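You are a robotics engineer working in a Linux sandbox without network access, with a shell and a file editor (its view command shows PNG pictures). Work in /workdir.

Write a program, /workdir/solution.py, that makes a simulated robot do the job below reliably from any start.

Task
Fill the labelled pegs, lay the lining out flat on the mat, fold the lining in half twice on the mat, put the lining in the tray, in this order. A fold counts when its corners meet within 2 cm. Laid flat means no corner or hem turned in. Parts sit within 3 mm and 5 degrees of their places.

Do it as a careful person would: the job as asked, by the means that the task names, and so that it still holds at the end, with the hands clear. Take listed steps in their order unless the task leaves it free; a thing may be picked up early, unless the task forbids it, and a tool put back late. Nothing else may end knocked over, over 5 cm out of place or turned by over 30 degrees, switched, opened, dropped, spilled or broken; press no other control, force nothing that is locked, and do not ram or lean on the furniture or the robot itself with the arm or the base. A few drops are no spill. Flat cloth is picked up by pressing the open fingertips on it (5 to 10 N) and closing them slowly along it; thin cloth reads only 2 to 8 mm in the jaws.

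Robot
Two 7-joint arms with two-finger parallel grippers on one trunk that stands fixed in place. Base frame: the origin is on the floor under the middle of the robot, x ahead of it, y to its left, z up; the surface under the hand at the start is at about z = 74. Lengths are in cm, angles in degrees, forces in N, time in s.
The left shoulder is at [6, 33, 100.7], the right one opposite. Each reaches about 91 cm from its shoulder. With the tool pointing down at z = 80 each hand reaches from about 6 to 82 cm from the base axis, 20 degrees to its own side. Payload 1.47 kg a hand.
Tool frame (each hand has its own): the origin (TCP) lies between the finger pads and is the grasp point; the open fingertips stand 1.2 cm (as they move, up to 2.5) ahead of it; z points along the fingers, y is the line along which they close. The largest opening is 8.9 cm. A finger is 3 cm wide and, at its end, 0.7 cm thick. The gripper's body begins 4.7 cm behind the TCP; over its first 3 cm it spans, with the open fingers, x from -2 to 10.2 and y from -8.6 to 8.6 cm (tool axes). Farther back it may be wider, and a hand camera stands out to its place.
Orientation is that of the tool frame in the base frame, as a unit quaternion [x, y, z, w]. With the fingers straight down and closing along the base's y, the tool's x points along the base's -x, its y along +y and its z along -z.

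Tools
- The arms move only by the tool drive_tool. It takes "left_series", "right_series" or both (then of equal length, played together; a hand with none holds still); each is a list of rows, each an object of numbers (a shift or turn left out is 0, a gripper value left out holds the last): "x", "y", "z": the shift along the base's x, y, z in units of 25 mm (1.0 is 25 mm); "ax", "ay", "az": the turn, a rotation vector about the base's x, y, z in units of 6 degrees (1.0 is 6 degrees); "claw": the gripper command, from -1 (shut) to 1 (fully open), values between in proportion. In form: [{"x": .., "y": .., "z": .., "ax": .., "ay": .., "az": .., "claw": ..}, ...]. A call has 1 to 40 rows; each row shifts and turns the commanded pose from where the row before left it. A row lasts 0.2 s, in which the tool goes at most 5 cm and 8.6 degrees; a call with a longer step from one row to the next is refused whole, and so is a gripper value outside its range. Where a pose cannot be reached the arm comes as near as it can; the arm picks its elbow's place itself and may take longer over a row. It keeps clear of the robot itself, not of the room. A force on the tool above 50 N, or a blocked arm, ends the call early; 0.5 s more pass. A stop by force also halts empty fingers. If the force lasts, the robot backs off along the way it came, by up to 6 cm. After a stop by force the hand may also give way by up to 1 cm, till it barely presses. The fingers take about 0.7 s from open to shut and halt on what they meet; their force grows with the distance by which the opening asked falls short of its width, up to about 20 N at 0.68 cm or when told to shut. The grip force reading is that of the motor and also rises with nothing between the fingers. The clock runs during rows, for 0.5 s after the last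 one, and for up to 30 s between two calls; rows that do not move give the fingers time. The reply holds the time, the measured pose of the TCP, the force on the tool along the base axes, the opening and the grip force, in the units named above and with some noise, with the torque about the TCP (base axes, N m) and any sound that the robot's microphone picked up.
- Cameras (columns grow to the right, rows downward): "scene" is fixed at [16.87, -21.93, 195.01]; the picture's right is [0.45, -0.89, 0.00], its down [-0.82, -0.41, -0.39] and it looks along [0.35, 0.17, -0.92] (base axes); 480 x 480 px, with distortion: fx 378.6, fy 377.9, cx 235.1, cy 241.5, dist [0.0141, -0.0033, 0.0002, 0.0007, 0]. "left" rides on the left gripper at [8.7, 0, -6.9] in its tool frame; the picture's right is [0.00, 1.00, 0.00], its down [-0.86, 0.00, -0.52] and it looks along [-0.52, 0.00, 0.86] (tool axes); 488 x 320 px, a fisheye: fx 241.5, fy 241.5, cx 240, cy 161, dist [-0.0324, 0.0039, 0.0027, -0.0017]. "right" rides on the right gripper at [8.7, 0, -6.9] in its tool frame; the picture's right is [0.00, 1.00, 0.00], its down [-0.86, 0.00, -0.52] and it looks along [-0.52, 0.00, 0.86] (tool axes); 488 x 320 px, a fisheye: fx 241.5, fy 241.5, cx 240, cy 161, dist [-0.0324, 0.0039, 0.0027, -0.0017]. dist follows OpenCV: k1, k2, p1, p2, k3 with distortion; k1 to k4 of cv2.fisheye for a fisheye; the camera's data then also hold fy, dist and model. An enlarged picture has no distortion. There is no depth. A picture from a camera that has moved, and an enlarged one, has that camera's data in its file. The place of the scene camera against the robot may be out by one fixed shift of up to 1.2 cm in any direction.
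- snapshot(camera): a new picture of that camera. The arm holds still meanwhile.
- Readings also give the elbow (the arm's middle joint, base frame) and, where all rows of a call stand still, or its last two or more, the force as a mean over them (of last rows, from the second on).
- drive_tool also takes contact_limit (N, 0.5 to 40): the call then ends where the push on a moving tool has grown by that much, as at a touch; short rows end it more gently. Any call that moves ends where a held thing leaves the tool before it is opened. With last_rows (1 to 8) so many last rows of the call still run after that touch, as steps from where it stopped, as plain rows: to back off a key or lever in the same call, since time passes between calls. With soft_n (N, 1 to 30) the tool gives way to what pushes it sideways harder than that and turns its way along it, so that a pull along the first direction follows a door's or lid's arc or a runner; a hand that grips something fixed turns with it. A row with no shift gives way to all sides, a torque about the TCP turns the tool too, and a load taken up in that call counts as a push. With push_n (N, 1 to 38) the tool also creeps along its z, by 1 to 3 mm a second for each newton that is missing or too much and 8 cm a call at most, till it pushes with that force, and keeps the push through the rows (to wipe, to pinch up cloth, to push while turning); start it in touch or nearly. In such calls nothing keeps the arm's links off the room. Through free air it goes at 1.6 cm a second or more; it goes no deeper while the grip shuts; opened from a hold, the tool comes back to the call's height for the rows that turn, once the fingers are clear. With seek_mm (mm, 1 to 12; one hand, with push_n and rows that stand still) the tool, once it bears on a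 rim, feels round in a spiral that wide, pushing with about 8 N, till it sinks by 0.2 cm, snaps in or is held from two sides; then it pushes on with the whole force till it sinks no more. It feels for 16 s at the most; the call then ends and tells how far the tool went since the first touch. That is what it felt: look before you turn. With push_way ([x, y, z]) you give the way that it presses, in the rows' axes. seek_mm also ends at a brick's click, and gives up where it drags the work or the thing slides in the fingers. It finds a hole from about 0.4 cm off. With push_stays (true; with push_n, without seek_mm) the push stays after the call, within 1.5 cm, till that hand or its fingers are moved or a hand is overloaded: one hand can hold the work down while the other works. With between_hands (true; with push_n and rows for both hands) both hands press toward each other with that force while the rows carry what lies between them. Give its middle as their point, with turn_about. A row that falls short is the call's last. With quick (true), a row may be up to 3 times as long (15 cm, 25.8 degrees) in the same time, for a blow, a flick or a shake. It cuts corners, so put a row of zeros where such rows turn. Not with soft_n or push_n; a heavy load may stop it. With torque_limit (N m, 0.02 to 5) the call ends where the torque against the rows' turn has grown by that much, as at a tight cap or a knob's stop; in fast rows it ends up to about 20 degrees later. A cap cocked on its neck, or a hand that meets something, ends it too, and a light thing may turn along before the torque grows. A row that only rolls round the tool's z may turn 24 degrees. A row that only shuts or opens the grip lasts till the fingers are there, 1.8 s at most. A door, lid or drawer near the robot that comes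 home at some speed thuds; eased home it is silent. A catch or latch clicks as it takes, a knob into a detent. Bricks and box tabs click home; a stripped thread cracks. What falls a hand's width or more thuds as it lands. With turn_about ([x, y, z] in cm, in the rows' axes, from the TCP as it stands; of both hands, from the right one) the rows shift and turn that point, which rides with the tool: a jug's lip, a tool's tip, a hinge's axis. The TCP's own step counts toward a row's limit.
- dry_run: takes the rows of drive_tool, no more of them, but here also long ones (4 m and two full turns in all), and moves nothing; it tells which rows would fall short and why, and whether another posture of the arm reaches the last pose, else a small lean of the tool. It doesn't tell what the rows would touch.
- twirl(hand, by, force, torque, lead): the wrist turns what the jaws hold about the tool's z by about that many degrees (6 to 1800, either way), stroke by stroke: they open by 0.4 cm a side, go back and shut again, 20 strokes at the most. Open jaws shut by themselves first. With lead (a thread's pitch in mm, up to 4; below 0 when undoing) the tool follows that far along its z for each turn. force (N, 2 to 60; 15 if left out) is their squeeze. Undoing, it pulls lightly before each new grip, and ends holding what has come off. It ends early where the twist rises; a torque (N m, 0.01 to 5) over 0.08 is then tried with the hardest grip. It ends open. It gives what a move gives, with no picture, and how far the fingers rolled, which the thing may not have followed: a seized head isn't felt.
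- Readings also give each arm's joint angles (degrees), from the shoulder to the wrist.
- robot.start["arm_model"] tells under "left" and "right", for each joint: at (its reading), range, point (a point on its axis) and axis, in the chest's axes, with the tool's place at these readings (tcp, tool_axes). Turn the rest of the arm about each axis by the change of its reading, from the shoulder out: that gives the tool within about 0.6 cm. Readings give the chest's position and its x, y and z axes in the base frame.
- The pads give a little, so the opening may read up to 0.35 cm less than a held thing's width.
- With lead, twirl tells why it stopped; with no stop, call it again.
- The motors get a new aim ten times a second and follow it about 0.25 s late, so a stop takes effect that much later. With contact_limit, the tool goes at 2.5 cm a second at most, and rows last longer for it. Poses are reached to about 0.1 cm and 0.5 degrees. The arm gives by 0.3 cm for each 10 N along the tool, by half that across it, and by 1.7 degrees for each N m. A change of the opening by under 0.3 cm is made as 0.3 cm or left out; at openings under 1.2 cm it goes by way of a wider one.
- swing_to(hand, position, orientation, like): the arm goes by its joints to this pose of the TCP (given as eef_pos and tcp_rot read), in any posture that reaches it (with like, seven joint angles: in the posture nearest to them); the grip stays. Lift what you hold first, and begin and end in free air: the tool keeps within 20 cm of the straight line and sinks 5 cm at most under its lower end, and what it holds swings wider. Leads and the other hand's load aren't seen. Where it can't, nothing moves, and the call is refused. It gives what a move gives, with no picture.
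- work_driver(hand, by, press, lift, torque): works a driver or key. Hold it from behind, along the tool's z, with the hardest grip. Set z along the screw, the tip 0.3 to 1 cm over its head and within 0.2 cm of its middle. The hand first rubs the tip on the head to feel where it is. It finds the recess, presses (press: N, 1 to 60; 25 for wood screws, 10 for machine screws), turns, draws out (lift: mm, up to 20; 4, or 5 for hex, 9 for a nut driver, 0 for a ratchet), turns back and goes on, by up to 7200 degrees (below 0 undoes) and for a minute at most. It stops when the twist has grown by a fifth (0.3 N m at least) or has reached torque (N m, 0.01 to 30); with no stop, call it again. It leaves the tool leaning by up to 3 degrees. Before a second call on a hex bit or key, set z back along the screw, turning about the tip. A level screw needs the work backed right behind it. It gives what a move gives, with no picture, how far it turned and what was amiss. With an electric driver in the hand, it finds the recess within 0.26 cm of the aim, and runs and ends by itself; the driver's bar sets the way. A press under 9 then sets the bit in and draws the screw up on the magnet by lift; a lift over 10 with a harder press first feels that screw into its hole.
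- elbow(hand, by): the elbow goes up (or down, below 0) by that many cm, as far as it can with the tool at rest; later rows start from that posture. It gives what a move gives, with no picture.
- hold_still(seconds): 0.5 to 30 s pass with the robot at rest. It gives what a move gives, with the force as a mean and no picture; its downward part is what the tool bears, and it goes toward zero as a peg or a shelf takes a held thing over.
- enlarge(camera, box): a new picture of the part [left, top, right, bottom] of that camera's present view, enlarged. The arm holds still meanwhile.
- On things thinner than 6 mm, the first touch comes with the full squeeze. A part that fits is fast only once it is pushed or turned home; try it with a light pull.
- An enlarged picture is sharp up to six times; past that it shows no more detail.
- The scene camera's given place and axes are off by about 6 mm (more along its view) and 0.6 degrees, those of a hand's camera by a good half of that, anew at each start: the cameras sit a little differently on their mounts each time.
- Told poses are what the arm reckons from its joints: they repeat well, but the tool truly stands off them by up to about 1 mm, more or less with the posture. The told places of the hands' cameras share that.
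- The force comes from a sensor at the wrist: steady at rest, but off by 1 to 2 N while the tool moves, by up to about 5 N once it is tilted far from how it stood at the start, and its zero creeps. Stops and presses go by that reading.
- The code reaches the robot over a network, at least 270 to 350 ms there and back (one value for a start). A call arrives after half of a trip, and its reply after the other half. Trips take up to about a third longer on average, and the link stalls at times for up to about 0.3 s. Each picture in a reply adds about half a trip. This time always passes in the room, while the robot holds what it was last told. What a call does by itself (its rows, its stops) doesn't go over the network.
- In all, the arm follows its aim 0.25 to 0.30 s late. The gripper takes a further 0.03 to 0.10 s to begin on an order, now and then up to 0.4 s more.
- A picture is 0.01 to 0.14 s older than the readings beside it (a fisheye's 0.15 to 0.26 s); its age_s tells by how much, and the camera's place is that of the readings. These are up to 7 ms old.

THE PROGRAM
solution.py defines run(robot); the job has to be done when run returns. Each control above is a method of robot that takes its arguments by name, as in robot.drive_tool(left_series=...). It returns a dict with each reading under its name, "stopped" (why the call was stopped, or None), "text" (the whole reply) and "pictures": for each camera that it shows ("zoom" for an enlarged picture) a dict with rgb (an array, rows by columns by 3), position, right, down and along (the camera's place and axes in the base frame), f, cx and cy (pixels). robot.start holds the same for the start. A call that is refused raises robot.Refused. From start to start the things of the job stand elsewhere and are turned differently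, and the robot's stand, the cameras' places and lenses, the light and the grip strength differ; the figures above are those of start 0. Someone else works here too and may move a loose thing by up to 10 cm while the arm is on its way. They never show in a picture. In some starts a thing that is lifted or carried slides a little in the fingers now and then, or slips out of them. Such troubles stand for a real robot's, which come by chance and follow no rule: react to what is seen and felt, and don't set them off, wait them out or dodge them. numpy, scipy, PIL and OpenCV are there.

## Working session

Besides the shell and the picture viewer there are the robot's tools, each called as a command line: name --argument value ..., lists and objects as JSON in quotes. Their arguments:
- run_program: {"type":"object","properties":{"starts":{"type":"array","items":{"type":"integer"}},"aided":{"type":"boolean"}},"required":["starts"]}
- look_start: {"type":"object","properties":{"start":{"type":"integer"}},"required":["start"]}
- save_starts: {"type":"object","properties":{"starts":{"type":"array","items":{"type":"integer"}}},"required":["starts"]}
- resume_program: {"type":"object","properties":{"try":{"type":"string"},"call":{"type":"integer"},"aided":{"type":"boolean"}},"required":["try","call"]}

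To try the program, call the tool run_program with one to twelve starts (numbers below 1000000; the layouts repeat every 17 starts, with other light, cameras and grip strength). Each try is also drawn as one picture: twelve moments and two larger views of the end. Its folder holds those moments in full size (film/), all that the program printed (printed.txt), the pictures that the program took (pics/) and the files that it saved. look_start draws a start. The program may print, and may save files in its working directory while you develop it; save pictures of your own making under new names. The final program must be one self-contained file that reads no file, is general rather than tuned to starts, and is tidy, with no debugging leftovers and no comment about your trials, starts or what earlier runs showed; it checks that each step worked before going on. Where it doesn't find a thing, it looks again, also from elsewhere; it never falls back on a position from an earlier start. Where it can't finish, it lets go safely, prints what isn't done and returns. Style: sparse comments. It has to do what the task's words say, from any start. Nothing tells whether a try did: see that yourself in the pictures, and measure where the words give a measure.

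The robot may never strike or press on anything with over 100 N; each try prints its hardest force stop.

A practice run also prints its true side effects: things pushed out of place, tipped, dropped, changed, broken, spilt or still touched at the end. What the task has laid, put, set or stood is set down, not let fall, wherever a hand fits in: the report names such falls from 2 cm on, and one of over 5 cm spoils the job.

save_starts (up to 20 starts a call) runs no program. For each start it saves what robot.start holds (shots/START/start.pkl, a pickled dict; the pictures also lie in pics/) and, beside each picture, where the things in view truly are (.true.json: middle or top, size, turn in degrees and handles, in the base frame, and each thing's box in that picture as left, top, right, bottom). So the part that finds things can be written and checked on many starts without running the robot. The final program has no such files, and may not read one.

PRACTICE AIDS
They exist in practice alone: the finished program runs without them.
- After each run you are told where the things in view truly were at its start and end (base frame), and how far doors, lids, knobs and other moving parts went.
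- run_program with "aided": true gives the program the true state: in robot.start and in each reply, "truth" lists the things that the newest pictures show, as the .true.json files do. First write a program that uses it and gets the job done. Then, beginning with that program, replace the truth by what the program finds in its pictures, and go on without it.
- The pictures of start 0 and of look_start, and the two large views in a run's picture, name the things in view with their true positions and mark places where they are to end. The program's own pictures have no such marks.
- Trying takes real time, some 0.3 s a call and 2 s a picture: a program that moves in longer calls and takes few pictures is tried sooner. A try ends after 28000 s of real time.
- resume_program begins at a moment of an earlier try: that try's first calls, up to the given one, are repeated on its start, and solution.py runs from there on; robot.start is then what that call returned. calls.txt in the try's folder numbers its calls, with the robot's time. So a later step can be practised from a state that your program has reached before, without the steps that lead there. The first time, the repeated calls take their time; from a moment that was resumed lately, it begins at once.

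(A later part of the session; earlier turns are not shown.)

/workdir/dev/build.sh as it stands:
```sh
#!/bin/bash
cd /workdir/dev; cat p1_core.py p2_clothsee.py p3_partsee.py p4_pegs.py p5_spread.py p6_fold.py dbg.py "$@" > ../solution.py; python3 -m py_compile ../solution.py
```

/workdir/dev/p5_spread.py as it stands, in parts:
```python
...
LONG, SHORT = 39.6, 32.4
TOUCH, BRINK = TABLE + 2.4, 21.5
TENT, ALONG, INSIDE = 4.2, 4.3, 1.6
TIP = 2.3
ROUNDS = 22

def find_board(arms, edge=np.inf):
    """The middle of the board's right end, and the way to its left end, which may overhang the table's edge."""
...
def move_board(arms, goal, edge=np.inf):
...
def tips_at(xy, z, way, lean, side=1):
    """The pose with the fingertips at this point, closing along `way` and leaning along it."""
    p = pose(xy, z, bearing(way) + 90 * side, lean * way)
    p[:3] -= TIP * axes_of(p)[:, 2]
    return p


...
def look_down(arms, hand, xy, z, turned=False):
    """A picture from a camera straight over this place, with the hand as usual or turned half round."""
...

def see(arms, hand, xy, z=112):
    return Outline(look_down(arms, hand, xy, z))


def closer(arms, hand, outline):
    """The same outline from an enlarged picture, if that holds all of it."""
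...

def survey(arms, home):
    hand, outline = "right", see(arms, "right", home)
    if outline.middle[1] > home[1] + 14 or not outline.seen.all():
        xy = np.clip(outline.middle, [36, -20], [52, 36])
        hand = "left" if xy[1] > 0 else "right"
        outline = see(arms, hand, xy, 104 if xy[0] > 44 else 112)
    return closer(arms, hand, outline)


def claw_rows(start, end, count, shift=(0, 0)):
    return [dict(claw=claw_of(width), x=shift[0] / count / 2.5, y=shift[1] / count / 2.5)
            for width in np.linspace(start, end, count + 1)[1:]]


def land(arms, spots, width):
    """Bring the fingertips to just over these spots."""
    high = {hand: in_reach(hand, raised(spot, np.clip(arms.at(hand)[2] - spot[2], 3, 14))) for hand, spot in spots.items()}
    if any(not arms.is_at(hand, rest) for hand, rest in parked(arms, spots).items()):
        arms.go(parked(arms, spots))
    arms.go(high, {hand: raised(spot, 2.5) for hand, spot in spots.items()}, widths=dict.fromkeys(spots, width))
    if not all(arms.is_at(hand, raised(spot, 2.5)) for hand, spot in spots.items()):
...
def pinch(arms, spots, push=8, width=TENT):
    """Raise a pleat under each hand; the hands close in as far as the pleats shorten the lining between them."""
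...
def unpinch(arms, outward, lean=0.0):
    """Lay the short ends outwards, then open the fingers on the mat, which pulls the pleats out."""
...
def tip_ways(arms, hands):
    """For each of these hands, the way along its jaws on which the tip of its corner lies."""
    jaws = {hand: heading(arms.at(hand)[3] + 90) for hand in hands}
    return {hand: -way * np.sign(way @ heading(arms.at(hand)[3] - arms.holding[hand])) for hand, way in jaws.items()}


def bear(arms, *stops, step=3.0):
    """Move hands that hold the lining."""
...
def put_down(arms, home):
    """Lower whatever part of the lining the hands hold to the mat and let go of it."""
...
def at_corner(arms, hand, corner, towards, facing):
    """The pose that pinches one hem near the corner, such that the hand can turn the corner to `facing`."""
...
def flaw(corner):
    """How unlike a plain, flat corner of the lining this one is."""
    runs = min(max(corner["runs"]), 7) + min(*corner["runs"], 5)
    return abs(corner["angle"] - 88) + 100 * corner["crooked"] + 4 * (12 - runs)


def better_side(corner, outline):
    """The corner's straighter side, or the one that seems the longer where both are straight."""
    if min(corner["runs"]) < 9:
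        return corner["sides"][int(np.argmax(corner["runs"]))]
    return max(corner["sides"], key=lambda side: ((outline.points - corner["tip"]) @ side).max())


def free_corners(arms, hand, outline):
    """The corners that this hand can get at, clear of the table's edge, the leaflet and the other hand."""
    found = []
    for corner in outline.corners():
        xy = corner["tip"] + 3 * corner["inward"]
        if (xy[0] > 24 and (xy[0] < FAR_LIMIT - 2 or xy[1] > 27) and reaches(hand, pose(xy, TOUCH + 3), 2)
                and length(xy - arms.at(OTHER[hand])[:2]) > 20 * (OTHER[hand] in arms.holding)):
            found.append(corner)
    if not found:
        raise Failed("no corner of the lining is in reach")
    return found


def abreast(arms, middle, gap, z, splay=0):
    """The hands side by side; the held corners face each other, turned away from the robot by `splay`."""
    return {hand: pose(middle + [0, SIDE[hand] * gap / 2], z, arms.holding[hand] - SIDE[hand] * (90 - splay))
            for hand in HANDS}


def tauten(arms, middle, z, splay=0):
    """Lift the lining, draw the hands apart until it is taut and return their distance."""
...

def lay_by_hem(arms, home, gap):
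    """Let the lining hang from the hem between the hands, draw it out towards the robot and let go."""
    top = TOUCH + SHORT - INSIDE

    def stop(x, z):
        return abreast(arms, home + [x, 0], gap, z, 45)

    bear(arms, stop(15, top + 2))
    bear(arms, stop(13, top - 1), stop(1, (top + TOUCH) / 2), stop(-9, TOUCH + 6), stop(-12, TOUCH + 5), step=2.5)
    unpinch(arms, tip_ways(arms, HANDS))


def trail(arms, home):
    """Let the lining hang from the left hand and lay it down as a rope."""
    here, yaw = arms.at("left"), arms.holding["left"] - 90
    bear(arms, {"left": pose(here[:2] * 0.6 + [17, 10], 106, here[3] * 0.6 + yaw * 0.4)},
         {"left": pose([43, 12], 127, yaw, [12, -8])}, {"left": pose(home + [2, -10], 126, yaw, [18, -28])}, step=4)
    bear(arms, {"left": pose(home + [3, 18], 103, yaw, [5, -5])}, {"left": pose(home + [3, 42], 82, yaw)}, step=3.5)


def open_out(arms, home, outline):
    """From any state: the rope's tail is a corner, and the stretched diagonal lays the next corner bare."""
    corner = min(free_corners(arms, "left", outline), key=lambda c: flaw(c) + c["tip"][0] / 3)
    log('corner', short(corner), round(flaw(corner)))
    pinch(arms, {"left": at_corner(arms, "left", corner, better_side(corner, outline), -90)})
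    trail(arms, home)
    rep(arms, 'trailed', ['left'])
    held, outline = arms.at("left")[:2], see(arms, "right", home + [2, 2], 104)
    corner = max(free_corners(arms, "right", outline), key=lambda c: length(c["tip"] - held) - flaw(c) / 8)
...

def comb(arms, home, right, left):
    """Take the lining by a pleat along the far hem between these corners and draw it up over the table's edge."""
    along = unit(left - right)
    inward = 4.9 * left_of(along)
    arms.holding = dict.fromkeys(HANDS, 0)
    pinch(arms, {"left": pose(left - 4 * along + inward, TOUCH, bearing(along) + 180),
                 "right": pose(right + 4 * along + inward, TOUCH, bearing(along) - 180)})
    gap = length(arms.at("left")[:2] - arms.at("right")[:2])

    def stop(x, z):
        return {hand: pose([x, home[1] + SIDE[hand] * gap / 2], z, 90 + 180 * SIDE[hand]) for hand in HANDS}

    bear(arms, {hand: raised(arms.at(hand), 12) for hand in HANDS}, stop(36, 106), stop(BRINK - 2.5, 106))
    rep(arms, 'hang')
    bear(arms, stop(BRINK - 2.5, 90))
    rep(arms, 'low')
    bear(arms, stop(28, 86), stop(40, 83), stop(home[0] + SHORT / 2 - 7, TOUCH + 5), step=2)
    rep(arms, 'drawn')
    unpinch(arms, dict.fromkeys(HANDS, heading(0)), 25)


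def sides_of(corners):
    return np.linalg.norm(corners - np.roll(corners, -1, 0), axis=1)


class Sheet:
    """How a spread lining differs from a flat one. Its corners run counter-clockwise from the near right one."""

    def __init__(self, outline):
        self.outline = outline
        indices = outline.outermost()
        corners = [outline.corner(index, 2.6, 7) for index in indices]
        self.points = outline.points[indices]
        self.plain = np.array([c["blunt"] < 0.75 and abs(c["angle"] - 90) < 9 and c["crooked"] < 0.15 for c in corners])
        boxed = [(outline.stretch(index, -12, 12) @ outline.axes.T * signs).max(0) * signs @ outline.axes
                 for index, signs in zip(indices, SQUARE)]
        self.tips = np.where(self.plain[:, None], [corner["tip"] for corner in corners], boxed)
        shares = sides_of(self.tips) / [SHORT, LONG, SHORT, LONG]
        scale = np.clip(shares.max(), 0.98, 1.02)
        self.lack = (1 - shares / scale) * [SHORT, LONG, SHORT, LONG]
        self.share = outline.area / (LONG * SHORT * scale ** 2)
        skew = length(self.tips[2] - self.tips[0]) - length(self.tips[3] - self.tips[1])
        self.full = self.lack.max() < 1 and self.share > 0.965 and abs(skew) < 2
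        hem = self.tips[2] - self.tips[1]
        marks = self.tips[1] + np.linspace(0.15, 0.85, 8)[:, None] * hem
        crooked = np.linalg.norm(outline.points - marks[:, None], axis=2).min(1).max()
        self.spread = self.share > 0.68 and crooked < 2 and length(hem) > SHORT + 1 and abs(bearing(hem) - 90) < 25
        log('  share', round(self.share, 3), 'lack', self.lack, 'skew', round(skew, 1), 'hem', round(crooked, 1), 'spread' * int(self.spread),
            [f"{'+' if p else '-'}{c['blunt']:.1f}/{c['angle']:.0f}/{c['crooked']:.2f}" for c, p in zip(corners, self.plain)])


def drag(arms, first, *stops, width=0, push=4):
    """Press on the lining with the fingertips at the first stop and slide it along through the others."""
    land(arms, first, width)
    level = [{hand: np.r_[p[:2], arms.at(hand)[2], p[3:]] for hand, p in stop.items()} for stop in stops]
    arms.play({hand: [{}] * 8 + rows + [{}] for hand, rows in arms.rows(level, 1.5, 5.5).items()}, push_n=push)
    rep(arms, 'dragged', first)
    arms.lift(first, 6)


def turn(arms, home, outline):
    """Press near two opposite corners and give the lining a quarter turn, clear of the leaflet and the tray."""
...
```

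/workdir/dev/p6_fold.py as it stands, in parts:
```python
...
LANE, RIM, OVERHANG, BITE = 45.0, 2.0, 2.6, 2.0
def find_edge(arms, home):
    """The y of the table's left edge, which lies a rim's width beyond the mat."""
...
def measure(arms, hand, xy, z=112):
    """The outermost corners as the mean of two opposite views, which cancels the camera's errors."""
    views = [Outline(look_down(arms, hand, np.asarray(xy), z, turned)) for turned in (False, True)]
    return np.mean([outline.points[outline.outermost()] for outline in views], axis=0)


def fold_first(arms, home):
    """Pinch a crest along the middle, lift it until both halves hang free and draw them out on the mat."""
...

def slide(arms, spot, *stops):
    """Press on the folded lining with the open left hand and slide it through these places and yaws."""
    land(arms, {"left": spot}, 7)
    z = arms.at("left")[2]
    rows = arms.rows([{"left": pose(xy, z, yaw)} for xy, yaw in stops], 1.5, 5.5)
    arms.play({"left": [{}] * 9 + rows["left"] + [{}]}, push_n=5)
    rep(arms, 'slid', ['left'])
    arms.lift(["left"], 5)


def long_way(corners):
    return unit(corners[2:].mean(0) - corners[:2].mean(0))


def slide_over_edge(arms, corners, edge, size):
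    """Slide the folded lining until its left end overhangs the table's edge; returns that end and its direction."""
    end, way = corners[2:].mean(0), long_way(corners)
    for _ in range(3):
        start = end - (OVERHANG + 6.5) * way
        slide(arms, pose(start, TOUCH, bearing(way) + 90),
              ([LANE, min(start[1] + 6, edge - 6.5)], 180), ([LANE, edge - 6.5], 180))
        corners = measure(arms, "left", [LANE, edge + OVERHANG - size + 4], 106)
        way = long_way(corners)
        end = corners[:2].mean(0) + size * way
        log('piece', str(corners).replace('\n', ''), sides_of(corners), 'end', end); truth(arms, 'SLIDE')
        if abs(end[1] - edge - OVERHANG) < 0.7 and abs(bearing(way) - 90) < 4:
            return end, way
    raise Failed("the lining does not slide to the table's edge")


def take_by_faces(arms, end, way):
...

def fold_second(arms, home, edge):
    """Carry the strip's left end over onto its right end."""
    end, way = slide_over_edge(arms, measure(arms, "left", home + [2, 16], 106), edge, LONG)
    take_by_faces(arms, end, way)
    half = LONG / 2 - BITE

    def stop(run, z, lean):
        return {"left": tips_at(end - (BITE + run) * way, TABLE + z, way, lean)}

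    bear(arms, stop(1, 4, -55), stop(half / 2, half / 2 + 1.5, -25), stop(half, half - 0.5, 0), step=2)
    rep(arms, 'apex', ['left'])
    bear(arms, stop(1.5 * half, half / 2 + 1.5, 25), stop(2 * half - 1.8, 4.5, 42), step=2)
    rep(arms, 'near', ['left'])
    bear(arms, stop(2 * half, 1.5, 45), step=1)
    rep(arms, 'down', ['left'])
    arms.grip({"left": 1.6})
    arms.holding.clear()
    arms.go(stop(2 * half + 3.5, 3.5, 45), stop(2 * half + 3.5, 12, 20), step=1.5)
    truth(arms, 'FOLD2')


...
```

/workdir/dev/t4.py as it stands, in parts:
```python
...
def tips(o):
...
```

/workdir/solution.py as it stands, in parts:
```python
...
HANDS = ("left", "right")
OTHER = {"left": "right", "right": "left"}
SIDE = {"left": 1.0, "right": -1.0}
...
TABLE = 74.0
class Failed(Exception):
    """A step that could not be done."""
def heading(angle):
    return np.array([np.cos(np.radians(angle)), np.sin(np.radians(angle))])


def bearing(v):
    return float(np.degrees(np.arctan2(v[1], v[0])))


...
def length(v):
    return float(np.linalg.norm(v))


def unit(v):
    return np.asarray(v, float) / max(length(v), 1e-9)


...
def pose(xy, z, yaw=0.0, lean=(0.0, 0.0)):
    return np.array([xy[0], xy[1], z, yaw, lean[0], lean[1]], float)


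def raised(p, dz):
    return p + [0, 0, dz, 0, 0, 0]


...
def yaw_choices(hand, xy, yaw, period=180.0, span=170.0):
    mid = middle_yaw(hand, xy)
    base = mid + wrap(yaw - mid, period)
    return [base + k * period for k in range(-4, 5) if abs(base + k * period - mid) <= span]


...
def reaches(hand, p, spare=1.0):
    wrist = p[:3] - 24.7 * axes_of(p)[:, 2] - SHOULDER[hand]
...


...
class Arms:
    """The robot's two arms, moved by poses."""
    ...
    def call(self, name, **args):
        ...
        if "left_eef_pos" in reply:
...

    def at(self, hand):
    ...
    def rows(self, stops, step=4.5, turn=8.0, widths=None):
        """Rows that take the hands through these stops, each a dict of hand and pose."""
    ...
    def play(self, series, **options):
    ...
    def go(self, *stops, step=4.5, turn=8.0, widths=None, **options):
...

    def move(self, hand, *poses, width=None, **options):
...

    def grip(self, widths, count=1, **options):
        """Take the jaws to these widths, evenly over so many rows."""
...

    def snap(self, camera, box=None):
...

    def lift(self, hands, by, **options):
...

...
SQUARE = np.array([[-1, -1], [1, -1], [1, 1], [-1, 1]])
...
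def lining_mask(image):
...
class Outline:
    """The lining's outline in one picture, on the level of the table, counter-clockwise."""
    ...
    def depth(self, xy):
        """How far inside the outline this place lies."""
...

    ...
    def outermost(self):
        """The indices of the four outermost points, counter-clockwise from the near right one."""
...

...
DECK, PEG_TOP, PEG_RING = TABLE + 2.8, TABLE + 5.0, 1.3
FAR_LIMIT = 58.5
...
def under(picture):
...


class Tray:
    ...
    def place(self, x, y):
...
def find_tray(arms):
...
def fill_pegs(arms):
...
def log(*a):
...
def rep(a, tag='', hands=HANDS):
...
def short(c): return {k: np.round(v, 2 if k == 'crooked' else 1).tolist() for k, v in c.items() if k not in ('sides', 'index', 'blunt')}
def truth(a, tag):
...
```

```bash
cd /workdir; python3 - <<'E'
import re
p='dev/p5_spread.py'; s=open(p).read()
def sub(name, new, nxt):
    global s
    i=s.index(name); j=s.index(nxt, i+1) if nxt else len(s)
    s=s[:i]+new.lstrip('\n')+s[j:]
s=s.replace('TOUCH, BRINK = TABLE + 2.4, 21.5','TOUCH, BRINK = TABLE + 2.4, 22.0').replace('ROUNDS = 22','ROUNDS = 36')
sub('def survey(','''
def survey(arms, home):
    for hand in HANDS:
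        if arms.reading[hand + "_elbow"][2] < 114:
            log('ELBOW', hand, arms.reading[hand + "_elbow"], arms.reading[hand + "_joint angles"])
            arms.call("elbow", hand=hand, by=50)
            log('  now', arms.reading[hand + "_elbow"], arms.reading[hand + "_joint angles"])
    for hand, shift in (("right", [0, 0]), ("left", [5, 30]), ("right", [0, -34])):
        picture = look_down(arms, hand, home + shift, 112)
        if lining_mask(picture["image"]).any():
            break
    outline = Outline(picture)
    if length(outline.middle - home) > 14 or not outline.seen.all():
        xy = np.clip(outline.middle, [36, -42], [52, 36])
        hand = "left" if xy[1] > 0 else "right"
        outline = see(arms, hand, xy, 104 if xy[0] > 44 else 112)
    return closer(arms, hand, outline)


''','def claw_rows(')
sub('def free_corners(','''
def is_free(arms, hand, xy):
    """Whether this hand can get at this place, clear of the table's edge, the leaflet and the other hand."""
    return (xy[0] > BRINK + 2.5 and (xy[0] < FAR_LIMIT - 2 or xy[1] > 27) and reaches(hand, pose(xy, TOUCH + 3), 2)
            and length(xy - arms.at(OTHER[hand])[:2]) > 20 * (OTHER[hand] in arms.holding))


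def free_corners(arms, hand, home, outline):
    return [corner for corner in outline.corners()
            if corner["tip"][1] > home[1] - 23 and is_free(arms, hand, corner["tip"] + 3 * corner["inward"])]


''','def abreast(')
sub('def lay_by_hem(','''
def lay_by_hem(arms, home, gap, drop):
    """Let the lining hang from the hem between the hands, draw it out towards the robot and let go."""
    top = TOUCH + drop - INSIDE

    def stop(x, z):
        return abreast(arms, home + [x, 0], gap, z, 45)

    bear(arms, stop(15, top + 2))
    bear(arms, stop(13, top - 1), stop(1, (top + TOUCH) / 2), stop(-9, TOUCH + 6), stop(-12, TOUCH + 5), step=2.5)
    unpinch(arms, tip_ways(arms, HANDS))


''','def trail(')
sub('def open_out(','''
def fetch(arms, home, outline):
    """Take the lining anywhere clear of the tray's walls and draw it to the free part of the mat."""
    tray, hand = find_tray(arms), "left" if outline.middle[1] > home[1] else "right"
    grid = outline.middle + np.mgrid[-20:21:2, -20:21:2].reshape(2, -1).T
    spots = [xy for xy in grid if outline.depth(xy) > 2 and is_free(arms, hand, xy)
             and tray.level(xy + 3.5 * SQUARE).max() < DECK]
    if not spots:
        raise Failed("the lining is out of reach")
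    spot = pose(max(spots, key=outline.depth), TOUCH, 90 * SIDE[hand])
    arms.holding[hand] = 0
    pinch(arms, {hand: spot})
    bear(arms, {hand: raised(spot, 24)}, {hand: pose(home + [0, 10], TOUCH + 16, spot[3])})
    put_down(arms, home)


def open_out(arms, home, outline, missed):
    """From any state: the rope's tail is a corner, and the stretched diagonal lays the next corner bare."""
    corners = [corner for corner in free_corners(arms, "left", home, outline)
               if all(length(corner["tip"] - tip) > 2.5 for tip in missed)]
    if not corners:
        return fetch(arms, home, outline)
    corner = min(corners, key=lambda c: flaw(c) + c["tip"][0] / 3)
    log('corner', short(corner), round(flaw(corner)))
    missed.append(corner["tip"])
    pinch(arms, {"left": at_corner(arms, "left", corner, better_side(corner, outline), -90)})
    missed.clear()
    trail(arms, home)
    rep(arms, 'trailed', ['left'])
    held, corners = arms.at("left")[:2], free_corners(arms, "right", home, see(arms, "right", home + [2, 2], 104))
    if not corners:
        raise Failed("the lining's tail is out of reach")
    corner = max(corners, key=lambda c: length(c["tip"] - held) - flaw(c) / 8)
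    log('tail', short(corner), round(flaw(corner)))
    pinch(arms, {"right": at_corner(arms, "right", corner, corner["sides"][int(np.argmax(corner["runs"]))], 90)})
    gap = tauten(arms, home + [-10, 6], 104)
    for _ in range(2):
        log('gap', round(gap, 1))
        middle = home + [0, gap / 2 - 16]
        bear(arms, abreast(arms, middle + [-12, 0], gap, 104), abreast(arms, middle + [9, 0], gap, 82),
             abreast(arms, middle + [13, 0], gap, TOUCH + 4), step=2.5)
        unpinch(arms, tip_ways(arms, ["left"]))
        held, outline = arms.at("right")[:2], see(arms, "left", home + [0, 12], 104)
        corners = [c for c in free_corners(arms, "left", home, outline)
                   if 24 < length(c["tip"] - held) < 40 and c["tip"][0] < held[0] - 10]
        for c in corners: log('  ', short(c), round(flaw(c)), round(length(c['tip'] - held), 1))
        rep(arms, 'triangle', []); log('area', round(outline.area / LONG / SHORT, 2))
        if not corners or outline.area > SPREAD * LONG * SHORT:
            return unpinch(arms, tip_ways(arms, ["right"]))
        corner = min(corners, key=lambda c: flaw(c) - length(c["tip"] - held))
        pinch(arms, {"left": at_corner(arms, "left", corner, held - corner["tip"], -45)})
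        gap = tauten(arms, home + [4, 2], 104, 45)
        if gap < LONG - 3:
            break
    log('hem gap', round(gap, 1))
    lay_by_hem(arms, home, gap, SHORT if length(corner["tip"] - held) > SHORT - 1 else LONG)


''','def comb(')
sub('def comb(','''
def sides_of(corners):
    return np.linalg.norm(corners - np.roll(corners, -1, 0), axis=1)


def is_plain(corner):
    return corner["blunt"] < 0.8 and abs(corner["angle"] - 90) < 13 and corner["crooked"] < 0.15


class Sheet:
    """How a spread lining differs from a flat one. Its corners run counter-clockwise from the near right one."""

    def __init__(self, outline):
        self.outline = outline
        self.slant = bearing(outline.axes[0])
        indices = outline.outermost()
        corners = [outline.corner(index, 2.6, 7) for index in indices]
        self.points = outline.points[indices]
        self.plain = np.array([is_plain(corner) for corner in corners])
        boxed = [(outline.stretch(index, -12, 12) @ outline.axes.T * signs).max(0) * signs @ outline.axes
                 for index, signs in zip(indices, SQUARE)]
        self.tips = np.where(self.plain[:, None], [corner["tip"] for corner in corners], boxed)
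        sides = sides_of(self.tips)
        self.across = sides[[1, 3]].max() > SHORT + 1.8
        scale = np.clip(np.max(sides / [SHORT, LONG, SHORT, LONG]), 0.98, 1.02)
        self.lack = [SHORT, LONG, SHORT, LONG] - sides / scale
        self.share = outline.area / (LONG * SHORT * scale ** 2)
        skew = length(self.tips[2] - self.tips[0]) - length(self.tips[3] - self.tips[1])
        dent = -min(outline.depth(xy) for a, b in zip(self.tips, np.roll(self.tips, 1, 0)) for xy in np.linspace(a, b, 12)[2:-2])
        self.full = self.lack.max() < 1.1 and self.share > 0.95 and abs(skew) < 2.2 and dent < 0.9
        log('  share', round(self.share, 3), 'lack', self.lack, 'skew', round(skew, 1), 'hem', round(dent, 1), 'spread',
            [f"{'+' if p else '-'}{c['blunt']:.1f}/{c['angle']:.0f}/{c['crooked']:.2f}" for c, p in zip(corners, self.plain)], round(self.slant))

    def inside(self, k, along, deep):
        """The place so far from this corner along its near or far hem, and so far inside that hem."""
        return self.tips[k] + along * unit(self.tips[3 - k] - self.tips[k]) + deep * unit(self.tips[k ^ 1] - self.tips[k])

    def look_at_corners(self, arms):
        """From straight above, a corner that stands up looks blunt too."""
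        for k in (0, 1, 3, 2):
            outline = see(arms, "right" if k < 2 else "left", self.tips[k], 93, k in (1, 2))
            corner = outline.corner(np.linalg.norm(outline.points - self.tips[k], axis=1).argmin(), 2.6, 7)
            self.plain[k] = is_plain(corner)
            log('  close', k, f"{corner['blunt']:.1f}/{corner['angle']:.0f}/{corner['crooked']:.2f}")


def comb(arms, home, sheet):
    """Take the lining by a pleat along its far hem and draw it up over the table's edge."""
    way, spots = unit(sheet.tips[2] - sheet.tips[1]), {}
    for hand, k in (("left", 2), ("right", 1)):
        places = [sheet.inside(k, along, 4.9) for along in (4, 5, 6, 7, 8)]
        xy = next((xy for xy in places if sheet.outline.depth(xy) > 3.2), max(places, key=sheet.outline.depth))
        spots[hand] = pose(xy, TOUCH, bearing(way) + 180 * SIDE[hand])
    if length(spots["left"][:2] - spots["right"][:2]) < 21 or spots["left"][0] < BRINK + 10:
        raise Failed("the far hem is too short")
    arms.holding = dict.fromkeys(HANDS, 0)
    pinch(arms, spots)
    gap = length(arms.at("left")[:2] - arms.at("right")[:2])

    def stop(x, z):
        return {hand: pose([x, home[1] + SIDE[hand] * gap / 2], z, 90 + 180 * SIDE[hand]) for hand in HANDS}

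    top = 106 if sheet.across else 112
    bear(arms, {hand: raised(arms.at(hand), 12) for hand in HANDS}, stop(36, top), stop(BRINK - 3, top))
    rep(arms, 'hang')
    bear(arms, stop(BRINK - 3, 90))
    rep(arms, 'low'); log(*[arms.reading[h + k] for h in HANDS for k in ('_elbow', '_joint angles')])
    bear(arms, stop(28, 86), stop(40, 83), stop(home[0] + SHORT / 2 - 7, TOUCH + 5), step=2)
    rep(arms, 'drawn')
    unpinch(arms, dict.fromkeys(HANDS, heading(0)), 25)


def drag(arms, first, *stops, width=0, push=4):
    """Press on the lining with the fingertips at the first stop and slide it along through the others."""
    land(arms, first, width)
    level = [{hand: np.r_[p[:2], arms.at(hand)[2], p[3:]] for hand, p in stop.items()} for stop in stops]
    arms.play({hand: [{}] * 8 + rows + [{}] for hand, rows in arms.rows(level, 1.2, 5.5).items()}, push_n=push)
    rep(arms, 'dragged', first)
    arms.lift(first, 6)


def flanking(left, right):
    return {"left": pose(left, TOUCH, 90), "right": pose(right, TOUCH, -90)}


def turn(arms, home, sheet, by):
    """Press near two opposite corners and turn the lining by this angle, clear of the leaflet and the tray."""
    outline, first = sheet.outline, 90 - by / 2
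    local = outline.points @ outline.axes.T
    middle = (local.min(0) + local.max(0)) / 2 @ outline.axes
    path = [(middle, 0)]
    for angle in np.linspace(0, by, 10):
        x, y = ((outline.points - middle) @ [heading(angle), heading(angle + 90)]).T
        path.append(([min(home[0], FAR_LIMIT - 1.5 - x.max()), home[1] + max(0, -22.5 - y.min())], angle))
    for radius in range(19, 13, -1):
        stops = [{hand: pose(centre + SIDE[hand] * radius * heading(first + angle), TOUCH, first + angle - 90 + 90 * SIDE[hand])
                  for hand in HANDS} for centre, angle in path]
        if (min(outline.depth(p[:2]) for p in stops[0].values()) > 2.2
                and min(p[0] for stop in stops for p in stop.values()) > BRINK + 2.5):
            break
    log('turn', radius, middle, round(by))
    drag(arms, *stops)


def stretch(arms, home, sheet):
    """Press on the two corners that lie too close together by the most, and draw them to their places."""
    corners, wanted = sheet.tips, home + SQUARE * [SHORT / 2, LONG / 2]
    pairs = [pair for pair in ((2, 0), (3, 1), (2, 1), (3, 0)) if corners[pair, 0].min() > BRINK + 0.6] or [(2, 1)]
    pair = max(pairs, key=lambda p: length(wanted[p[0]] - wanted[p[1]]) - length(corners[p[0]] - corners[p[1]]))
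    spots = [sheet.inside(k, 2.2, 1.3) + sheet.points[k] - corners[k] for k in pair]
    shifts = [wanted[k] - corners[k] + 0.4 * unit(wanted[k] - wanted[other]) for k, other in (pair, pair[::-1])]
    log('pair', pair)
    drag(arms, *(flanking(*np.maximum(xy, [BRINK + 2.4, -np.inf])) for xy in (spots, np.add(spots, shifts))))


def wipe(arms, home, sheet):
    """Slide the near hem over the table's edge and draw it back, which opens corners that are turned under."""
    near = np.array([sheet.inside(k, 6, 12) for k in (3, 0)])
    far = np.array([sheet.inside(k, 4, 3) for k in (2, 1)])
    shift = np.array([BRINK + 2.5, home[1]]) - [near[:, 0].min(), near[:, 1].mean()]
    drag(arms, flanking(*near), flanking(*(near + shift)))
    drag(arms, flanking(*(far + shift)), flanking(*(far - far.mean(0) + home + [SHORT / 2 - 3, 0])))


def brush(arms, sheet, k):
    """Brush outwards just over this corner, which opens a flap, while the other hand holds the lining down."""
    hand, tip, way = "right" if k < 2 else "left", sheet.tips[k], unit(SQUARE[k] @ sheet.outline.axes)
    yaw = min(yaw_choices(hand, tip, bearing(way) + 90, span=176), key=lambda y: abs(tip[0] - 9 * heading(y)[0] - 40))

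    def stop(back):
        p = tips_at(tip - back * way, TABLE, way, 10)
        return np.r_[p[:3], yaw, p[4:]]

    anchor = tip - 33 * way
    land(arms, {hand: stop(2 * abs(sheet.outline.depth(tip)) + 3.5),
                OTHER[hand]: pose(anchor, TOUCH, min(yaw_choices(OTHER[hand], anchor, yaw), key=abs))}, 0)
    arms.play({OTHER[hand]: [{}] * 8}, push_n=4, push_stays=True)
    arms.move(hand, raised(stop(0.5), 0.45), raised(stop(-1.5), 0.35), step=0.6)
    rep(arms, 'brushed')
    arms.lift(HANDS, 6)


def remedy(sheet, done):
    """The next step, given the steps that were done since the lining was last opened out."""
    marks = [k for k, step in enumerate(done) if step in ("comb", "wipe", "turn")]
    last, recent = (done[marks[-1]], done[marks[-1]:]) if marks else (None, done)
    nearly = sheet.share > 0.9
    if sheet.share < SPREAD - 0.08 * len(marks[:1]) or len(done) > 26:
        return "open"
    if abs(sheet.slant) > 22 and "align" not in recent:
        return "align"
    if last is None and not nearly:
        return "comb"
    if not sheet.across:
        return "comb" if done[-2:] == ["turn", "turn"] else "turn"
    if not sheet.full and recent.count("stretch") < (5 if nearly else 3):
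        return "stretch"
    for k in np.flatnonzero(~sheet.plain):
        if nearly and k not in recent:
            return k
    if nearly and not sheet.plain[[0, 3]].all() and last != "wipe":
        return "wipe"
    return "comb" if last == "turn" and sheet.plain[[1, 2]].any() else "turn"


def lay_flat(arms, home):
    done, missed = [], []
    for _ in range(ROUNDS):
        try:
            outline = survey(arms, home)
            rep(arms, 'LOOK', [])
            sheet = Sheet(outline)
            if sheet.full and sheet.plain.all():
                sheet.look_at_corners(arms)
                if sheet.plain.all():
                    return
            step = remedy(sheet, done)
            log('STEP', step, [arms.reading[h + '_joint angles'] for h in HANDS])
            done = [] if step == "open" else done + [step]
            if step == "open":
                open_out(arms, home, outline, missed)
            elif step == "align":
                turn(arms, home, sheet, -sheet.slant)
            elif step == "turn":
                turn(arms, home, sheet, max(-96, -90 - sheet.slant))
            elif step in range(4):
                brush(arms, sheet, step)
            else:
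                dict(comb=comb, stretch=stretch, wipe=wipe)[step](arms, home, sheet)
        except Failed as trouble:
            log('TROUBLE', trouble)
            put_down(arms, home)
    raise Failed("the lining does not lie flat")
''',None)
s=s.replace('''def see(arms, hand, xy, z=112):
    return Outline(look_down(arms, hand, xy, z))''','''def see(arms, hand, xy, z=112, turned=False):
    return Outline(look_down(arms, hand, np.asarray(xy), z, turned))''')
s=s.replace('ROUNDS = 36','SPREAD, ROUNDS = 0.65, 36')
open(p,'w').write(s)

p='dev/p6_fold.py'; s=open(p).read()
s=s.replace("[Outline(look_down(arms, hand, np.asarray(xy), z, turned)) for turned in (False, True)]","[see(arms, hand, xy, z, turned) for turned in (False, True)]")
sub('def slide(','''
def slide(arms, *stops):
    """Press on the folded lining with the open left hand and slide it through these places and yaws."""
    drag(arms, *({"left": pose(xy, TOUCH, yaw)} for xy, yaw in stops), width=7, push=5)


''','def long_way(')
s=s.replace('''slide(arms, pose(start, TOUCH, bearing(way) + 90),
              ([LANE''','''slide(arms, (start, bearing(way) + 90), ([LANE''')
sub('def fold_second(','''
def check_piece(corners, size):
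    """Layers that do not meet make the folded lining wider, longer or askew."""
    excess = sides_of(corners) - [SHORT / 2, size, SHORT / 2, size]
    skew = length(corners[2] - corners[0]) - length(corners[3] - corners[1])
    log('CHECK', excess, round(skew, 1))
    if abs(excess).max() > 2.5:
        raise Failed("the corners of the folded lining do not meet")
    return corners


def fold_second(arms, home, edge):
    """Carry the strip's left end over onto its right end."""
    end, way = slide_over_edge(arms, check_piece(measure(arms, "left", home + [0, 6], 108), LONG), edge, LONG)
    take_by_faces(arms, end, way)
    half = LONG / 2 - BITE

    def stop(run, z, lean):
        return {"left": tips_at(end - (BITE + run) * way, TABLE + z, way, lean)}

    bear(arms, stop(1, 4, -55), stop(half / 2, half / 2 + 1.5, -25), stop(half, half - 0.5, 0), step=2)
    bear(arms, stop(1.5 * half, half / 2 + 1.5, 25), stop(2 * half - 1.8, 4.5, 42), step=2)
    bear(arms, stop(2 * half, 1.5, 45), step=1)
    rep(arms, 'down', ['left'])
    arms.grip({"left": 1.6})
    arms.holding.clear()
    arms.go(stop(2 * half + 3.5, 3.5, 45), stop(2 * half + 3.5, 12, 20), step=1.5)
    truth(arms, 'FOLD2')


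def raise_crest(arms, edge):
    """Bend the second fold upwards at the table's edge, so that a finger cannot ride over it."""
    corners = check_piece(measure(arms, "left", [LANE, edge - 27], 100), LONG / 2)
    end, way = slide_over_edge(arms, corners, edge, LONG / 2)
    take_by_faces(arms, end, way)

    def stop(run, z, lean):
        return {"left": tips_at(end - (BITE + run) * way, TABLE + z, way, lean)}

    bear(arms, stop(0.5, 1, -50), stop(1.5, 1, 0), stop(2.5, 1, 30), step=1)
    arms.grip({"left": 2.5})
    arms.holding.clear()
    arms.go(stop(0, 6, 30), stop(0, 12, 0), step=1.5)
    truth(arms, 'CURL')


def put_in_tray(arms, edge):
    """Turn the raised crest towards the tray, take it and draw the lining low over the tray's wall."""
    raise_crest(arms, edge)
    tray = find_tray(arms)
    corners = measure(arms, "left", [LANE, edge - 14], 100)
    spot, ready = [LANE, edge - 31], tray.place(-3.8, 32)
    slide(arms, (corners.mean(0), bearing(long_way(corners))), (spot, 110), (spot, 270), (ready, 270 + tray.yaw))
    truth(arms, 'TURNED')
    corners = check_piece(measure(arms, "right", ready - [0, 6], 100), LONG / 2)
    crest, way = corners[:2].mean(0), long_way(corners)
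    arms.holding = {"right": 0}
    land(arms, {"right": tips_at(crest + 0.2 * way, TABLE + 0.4, way, 8, -3)}, 3.6)
    arms.play({"right": [{}] * 7 + claw_rows(3.6, 0, 6, 1.5 * way) + [{}]}, push_n=5)
    rep(arms, 'crest', ['right'])
    arms.call('enlarge', camera='right', box=[150, 70, 340, 260])

    def stop(y, z, lean):
        return {"right": tips_at(tray.place(-3.8, y), TABLE + z, tray.axes[1], lean, -3)}

    bear(arms, stop(21, 4, 20), stop(15, 6, 40), stop(0, 5.5, 40), stop(-6.1, 4, 35), stop(-8.6, 2, 35), step=1.5)
    rep(arms, 'laid', ['right'])
    arms.grip({"right": 2})
    arms.holding.clear()
    arms.go(stop(-10.3, 5.5, 35), stop(-11, 14, 10), step=1.5)
    corners = measure(arms, "right", tray.well, 100)
    truth(arms, 'TRAY')
    tray = find_tray(arms)
    log('in well', abs((corners - tray.well) @ tray.axes.T).max(0))
    if (abs((check_piece(corners, LONG / 2) - tray.well) @ tray.axes.T) > [10.8, 12.2]).any():
        raise Failed("the lining is not in the tray")
''',None)
open(p,'w').write(s)
E
cat > dev/e40.py <<'E'
def run(robot):
    a = Arms(robot)
    try:
        if robot.start['time_s'] > 1:
            global ROUNDS
            ROUNDS = 7
            home = np.array([40, -5.5])
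            log(*[a.reading[h + k] for h in HANDS for k in ('_elbow', '_joint angles')])
            return lay_flat(a, home)
        tray = fill_pegs(a)
        home = np.array([40.0, tray.middle[1] + 36.5])
        board = find_board(a)
        move_board(a, (board[0] + [0, np.clip(home[1] + 30 - board[0][1], 0, 15)], board[1]), home[1] + 51.5)
        log('CLOTH', a.reading['time_s'])
        lay_flat(a, home)
        edge = find_edge(a, home)
        fold_first(a, home)
        fold_second(a, home, edge)
        put_in_tray(a, edge)
        move_board(a, board, edge)
    except Failed as e:
        log('FAILED', e)
        print('FAILED', e)
        a.snap('scene')
    print(a.reading['time_s'], round(_t.time()-_T0))
E
dev/build.sh e40.py; cat dev/off.py; python3 -m pyflakes solution.py 2>/dev/null | head
```

```text
import json, glob, sys, os, numpy as np, cv2
np.set_printoptions(precision=2, suppress=True, linewidth=170)
def load(p):
    d=json.load(open(p[:-4]+'.json'))
    d=dict(d); d['rgb']=cv2.imread(p)[...,::-1].copy()
    for k in ('position','right','down','along'): d[k]=np.array(d[k],float)
    return d
def boot(*files):
    g={}
    exec('\n'.join(open('/workdir/dev/'+f).read() for f in files), g); return g
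```

```bash
cd /workdir; ls; ls dev; wc -l dev/p*.py
```

```text
__pycache__
dev
pics
runs
shots
solution.py
start0
tmp
_v.py
base0.py
build.sh
cornerstat.py
dbg.py
e1.py
e10.py
e11.py
e12.py
e13.py
e14.py
e15.py
e16.py
e17.py
e18.py
e19.py
e2.py
e20.py
e21.py
e22.py
e23.py
e24.py
e25.py
e26.py
e27.py
e28.py
e29.py
e3.py
e30.py
e31.py
e32.py
e33.py
e34.py
e35.py
e36.py
e37.py
e38.py
e39.py
e4.py
e40.py
e5.py
e6.py
e7.py
e8.py
e9.py
last.sh
lib3.py
lib5.py
mont.py
mont2.py
off.py
old2_p5.py
old2_p6.py
old3_p5.py
old3_p6.py
old_p5.py
old_p6.py
p1_core.py
p2_clothsee.py
p3_partsee.py
p4_pegs.py
p5_spread.py
p6_fold.py
picat.py
steps.py
sum.sh
t1.py
t2.py
t3.py
t4.py
var.sh
  230 dev/p1_core.py
  107 dev/p2_clothsee.py
  134 dev/p3_partsee.py
  209 dev/p4_pegs.py
  505 dev/p5_spread.py
  160 dev/p6_fold.py
   12 dev/picat.py
 1357 total
```

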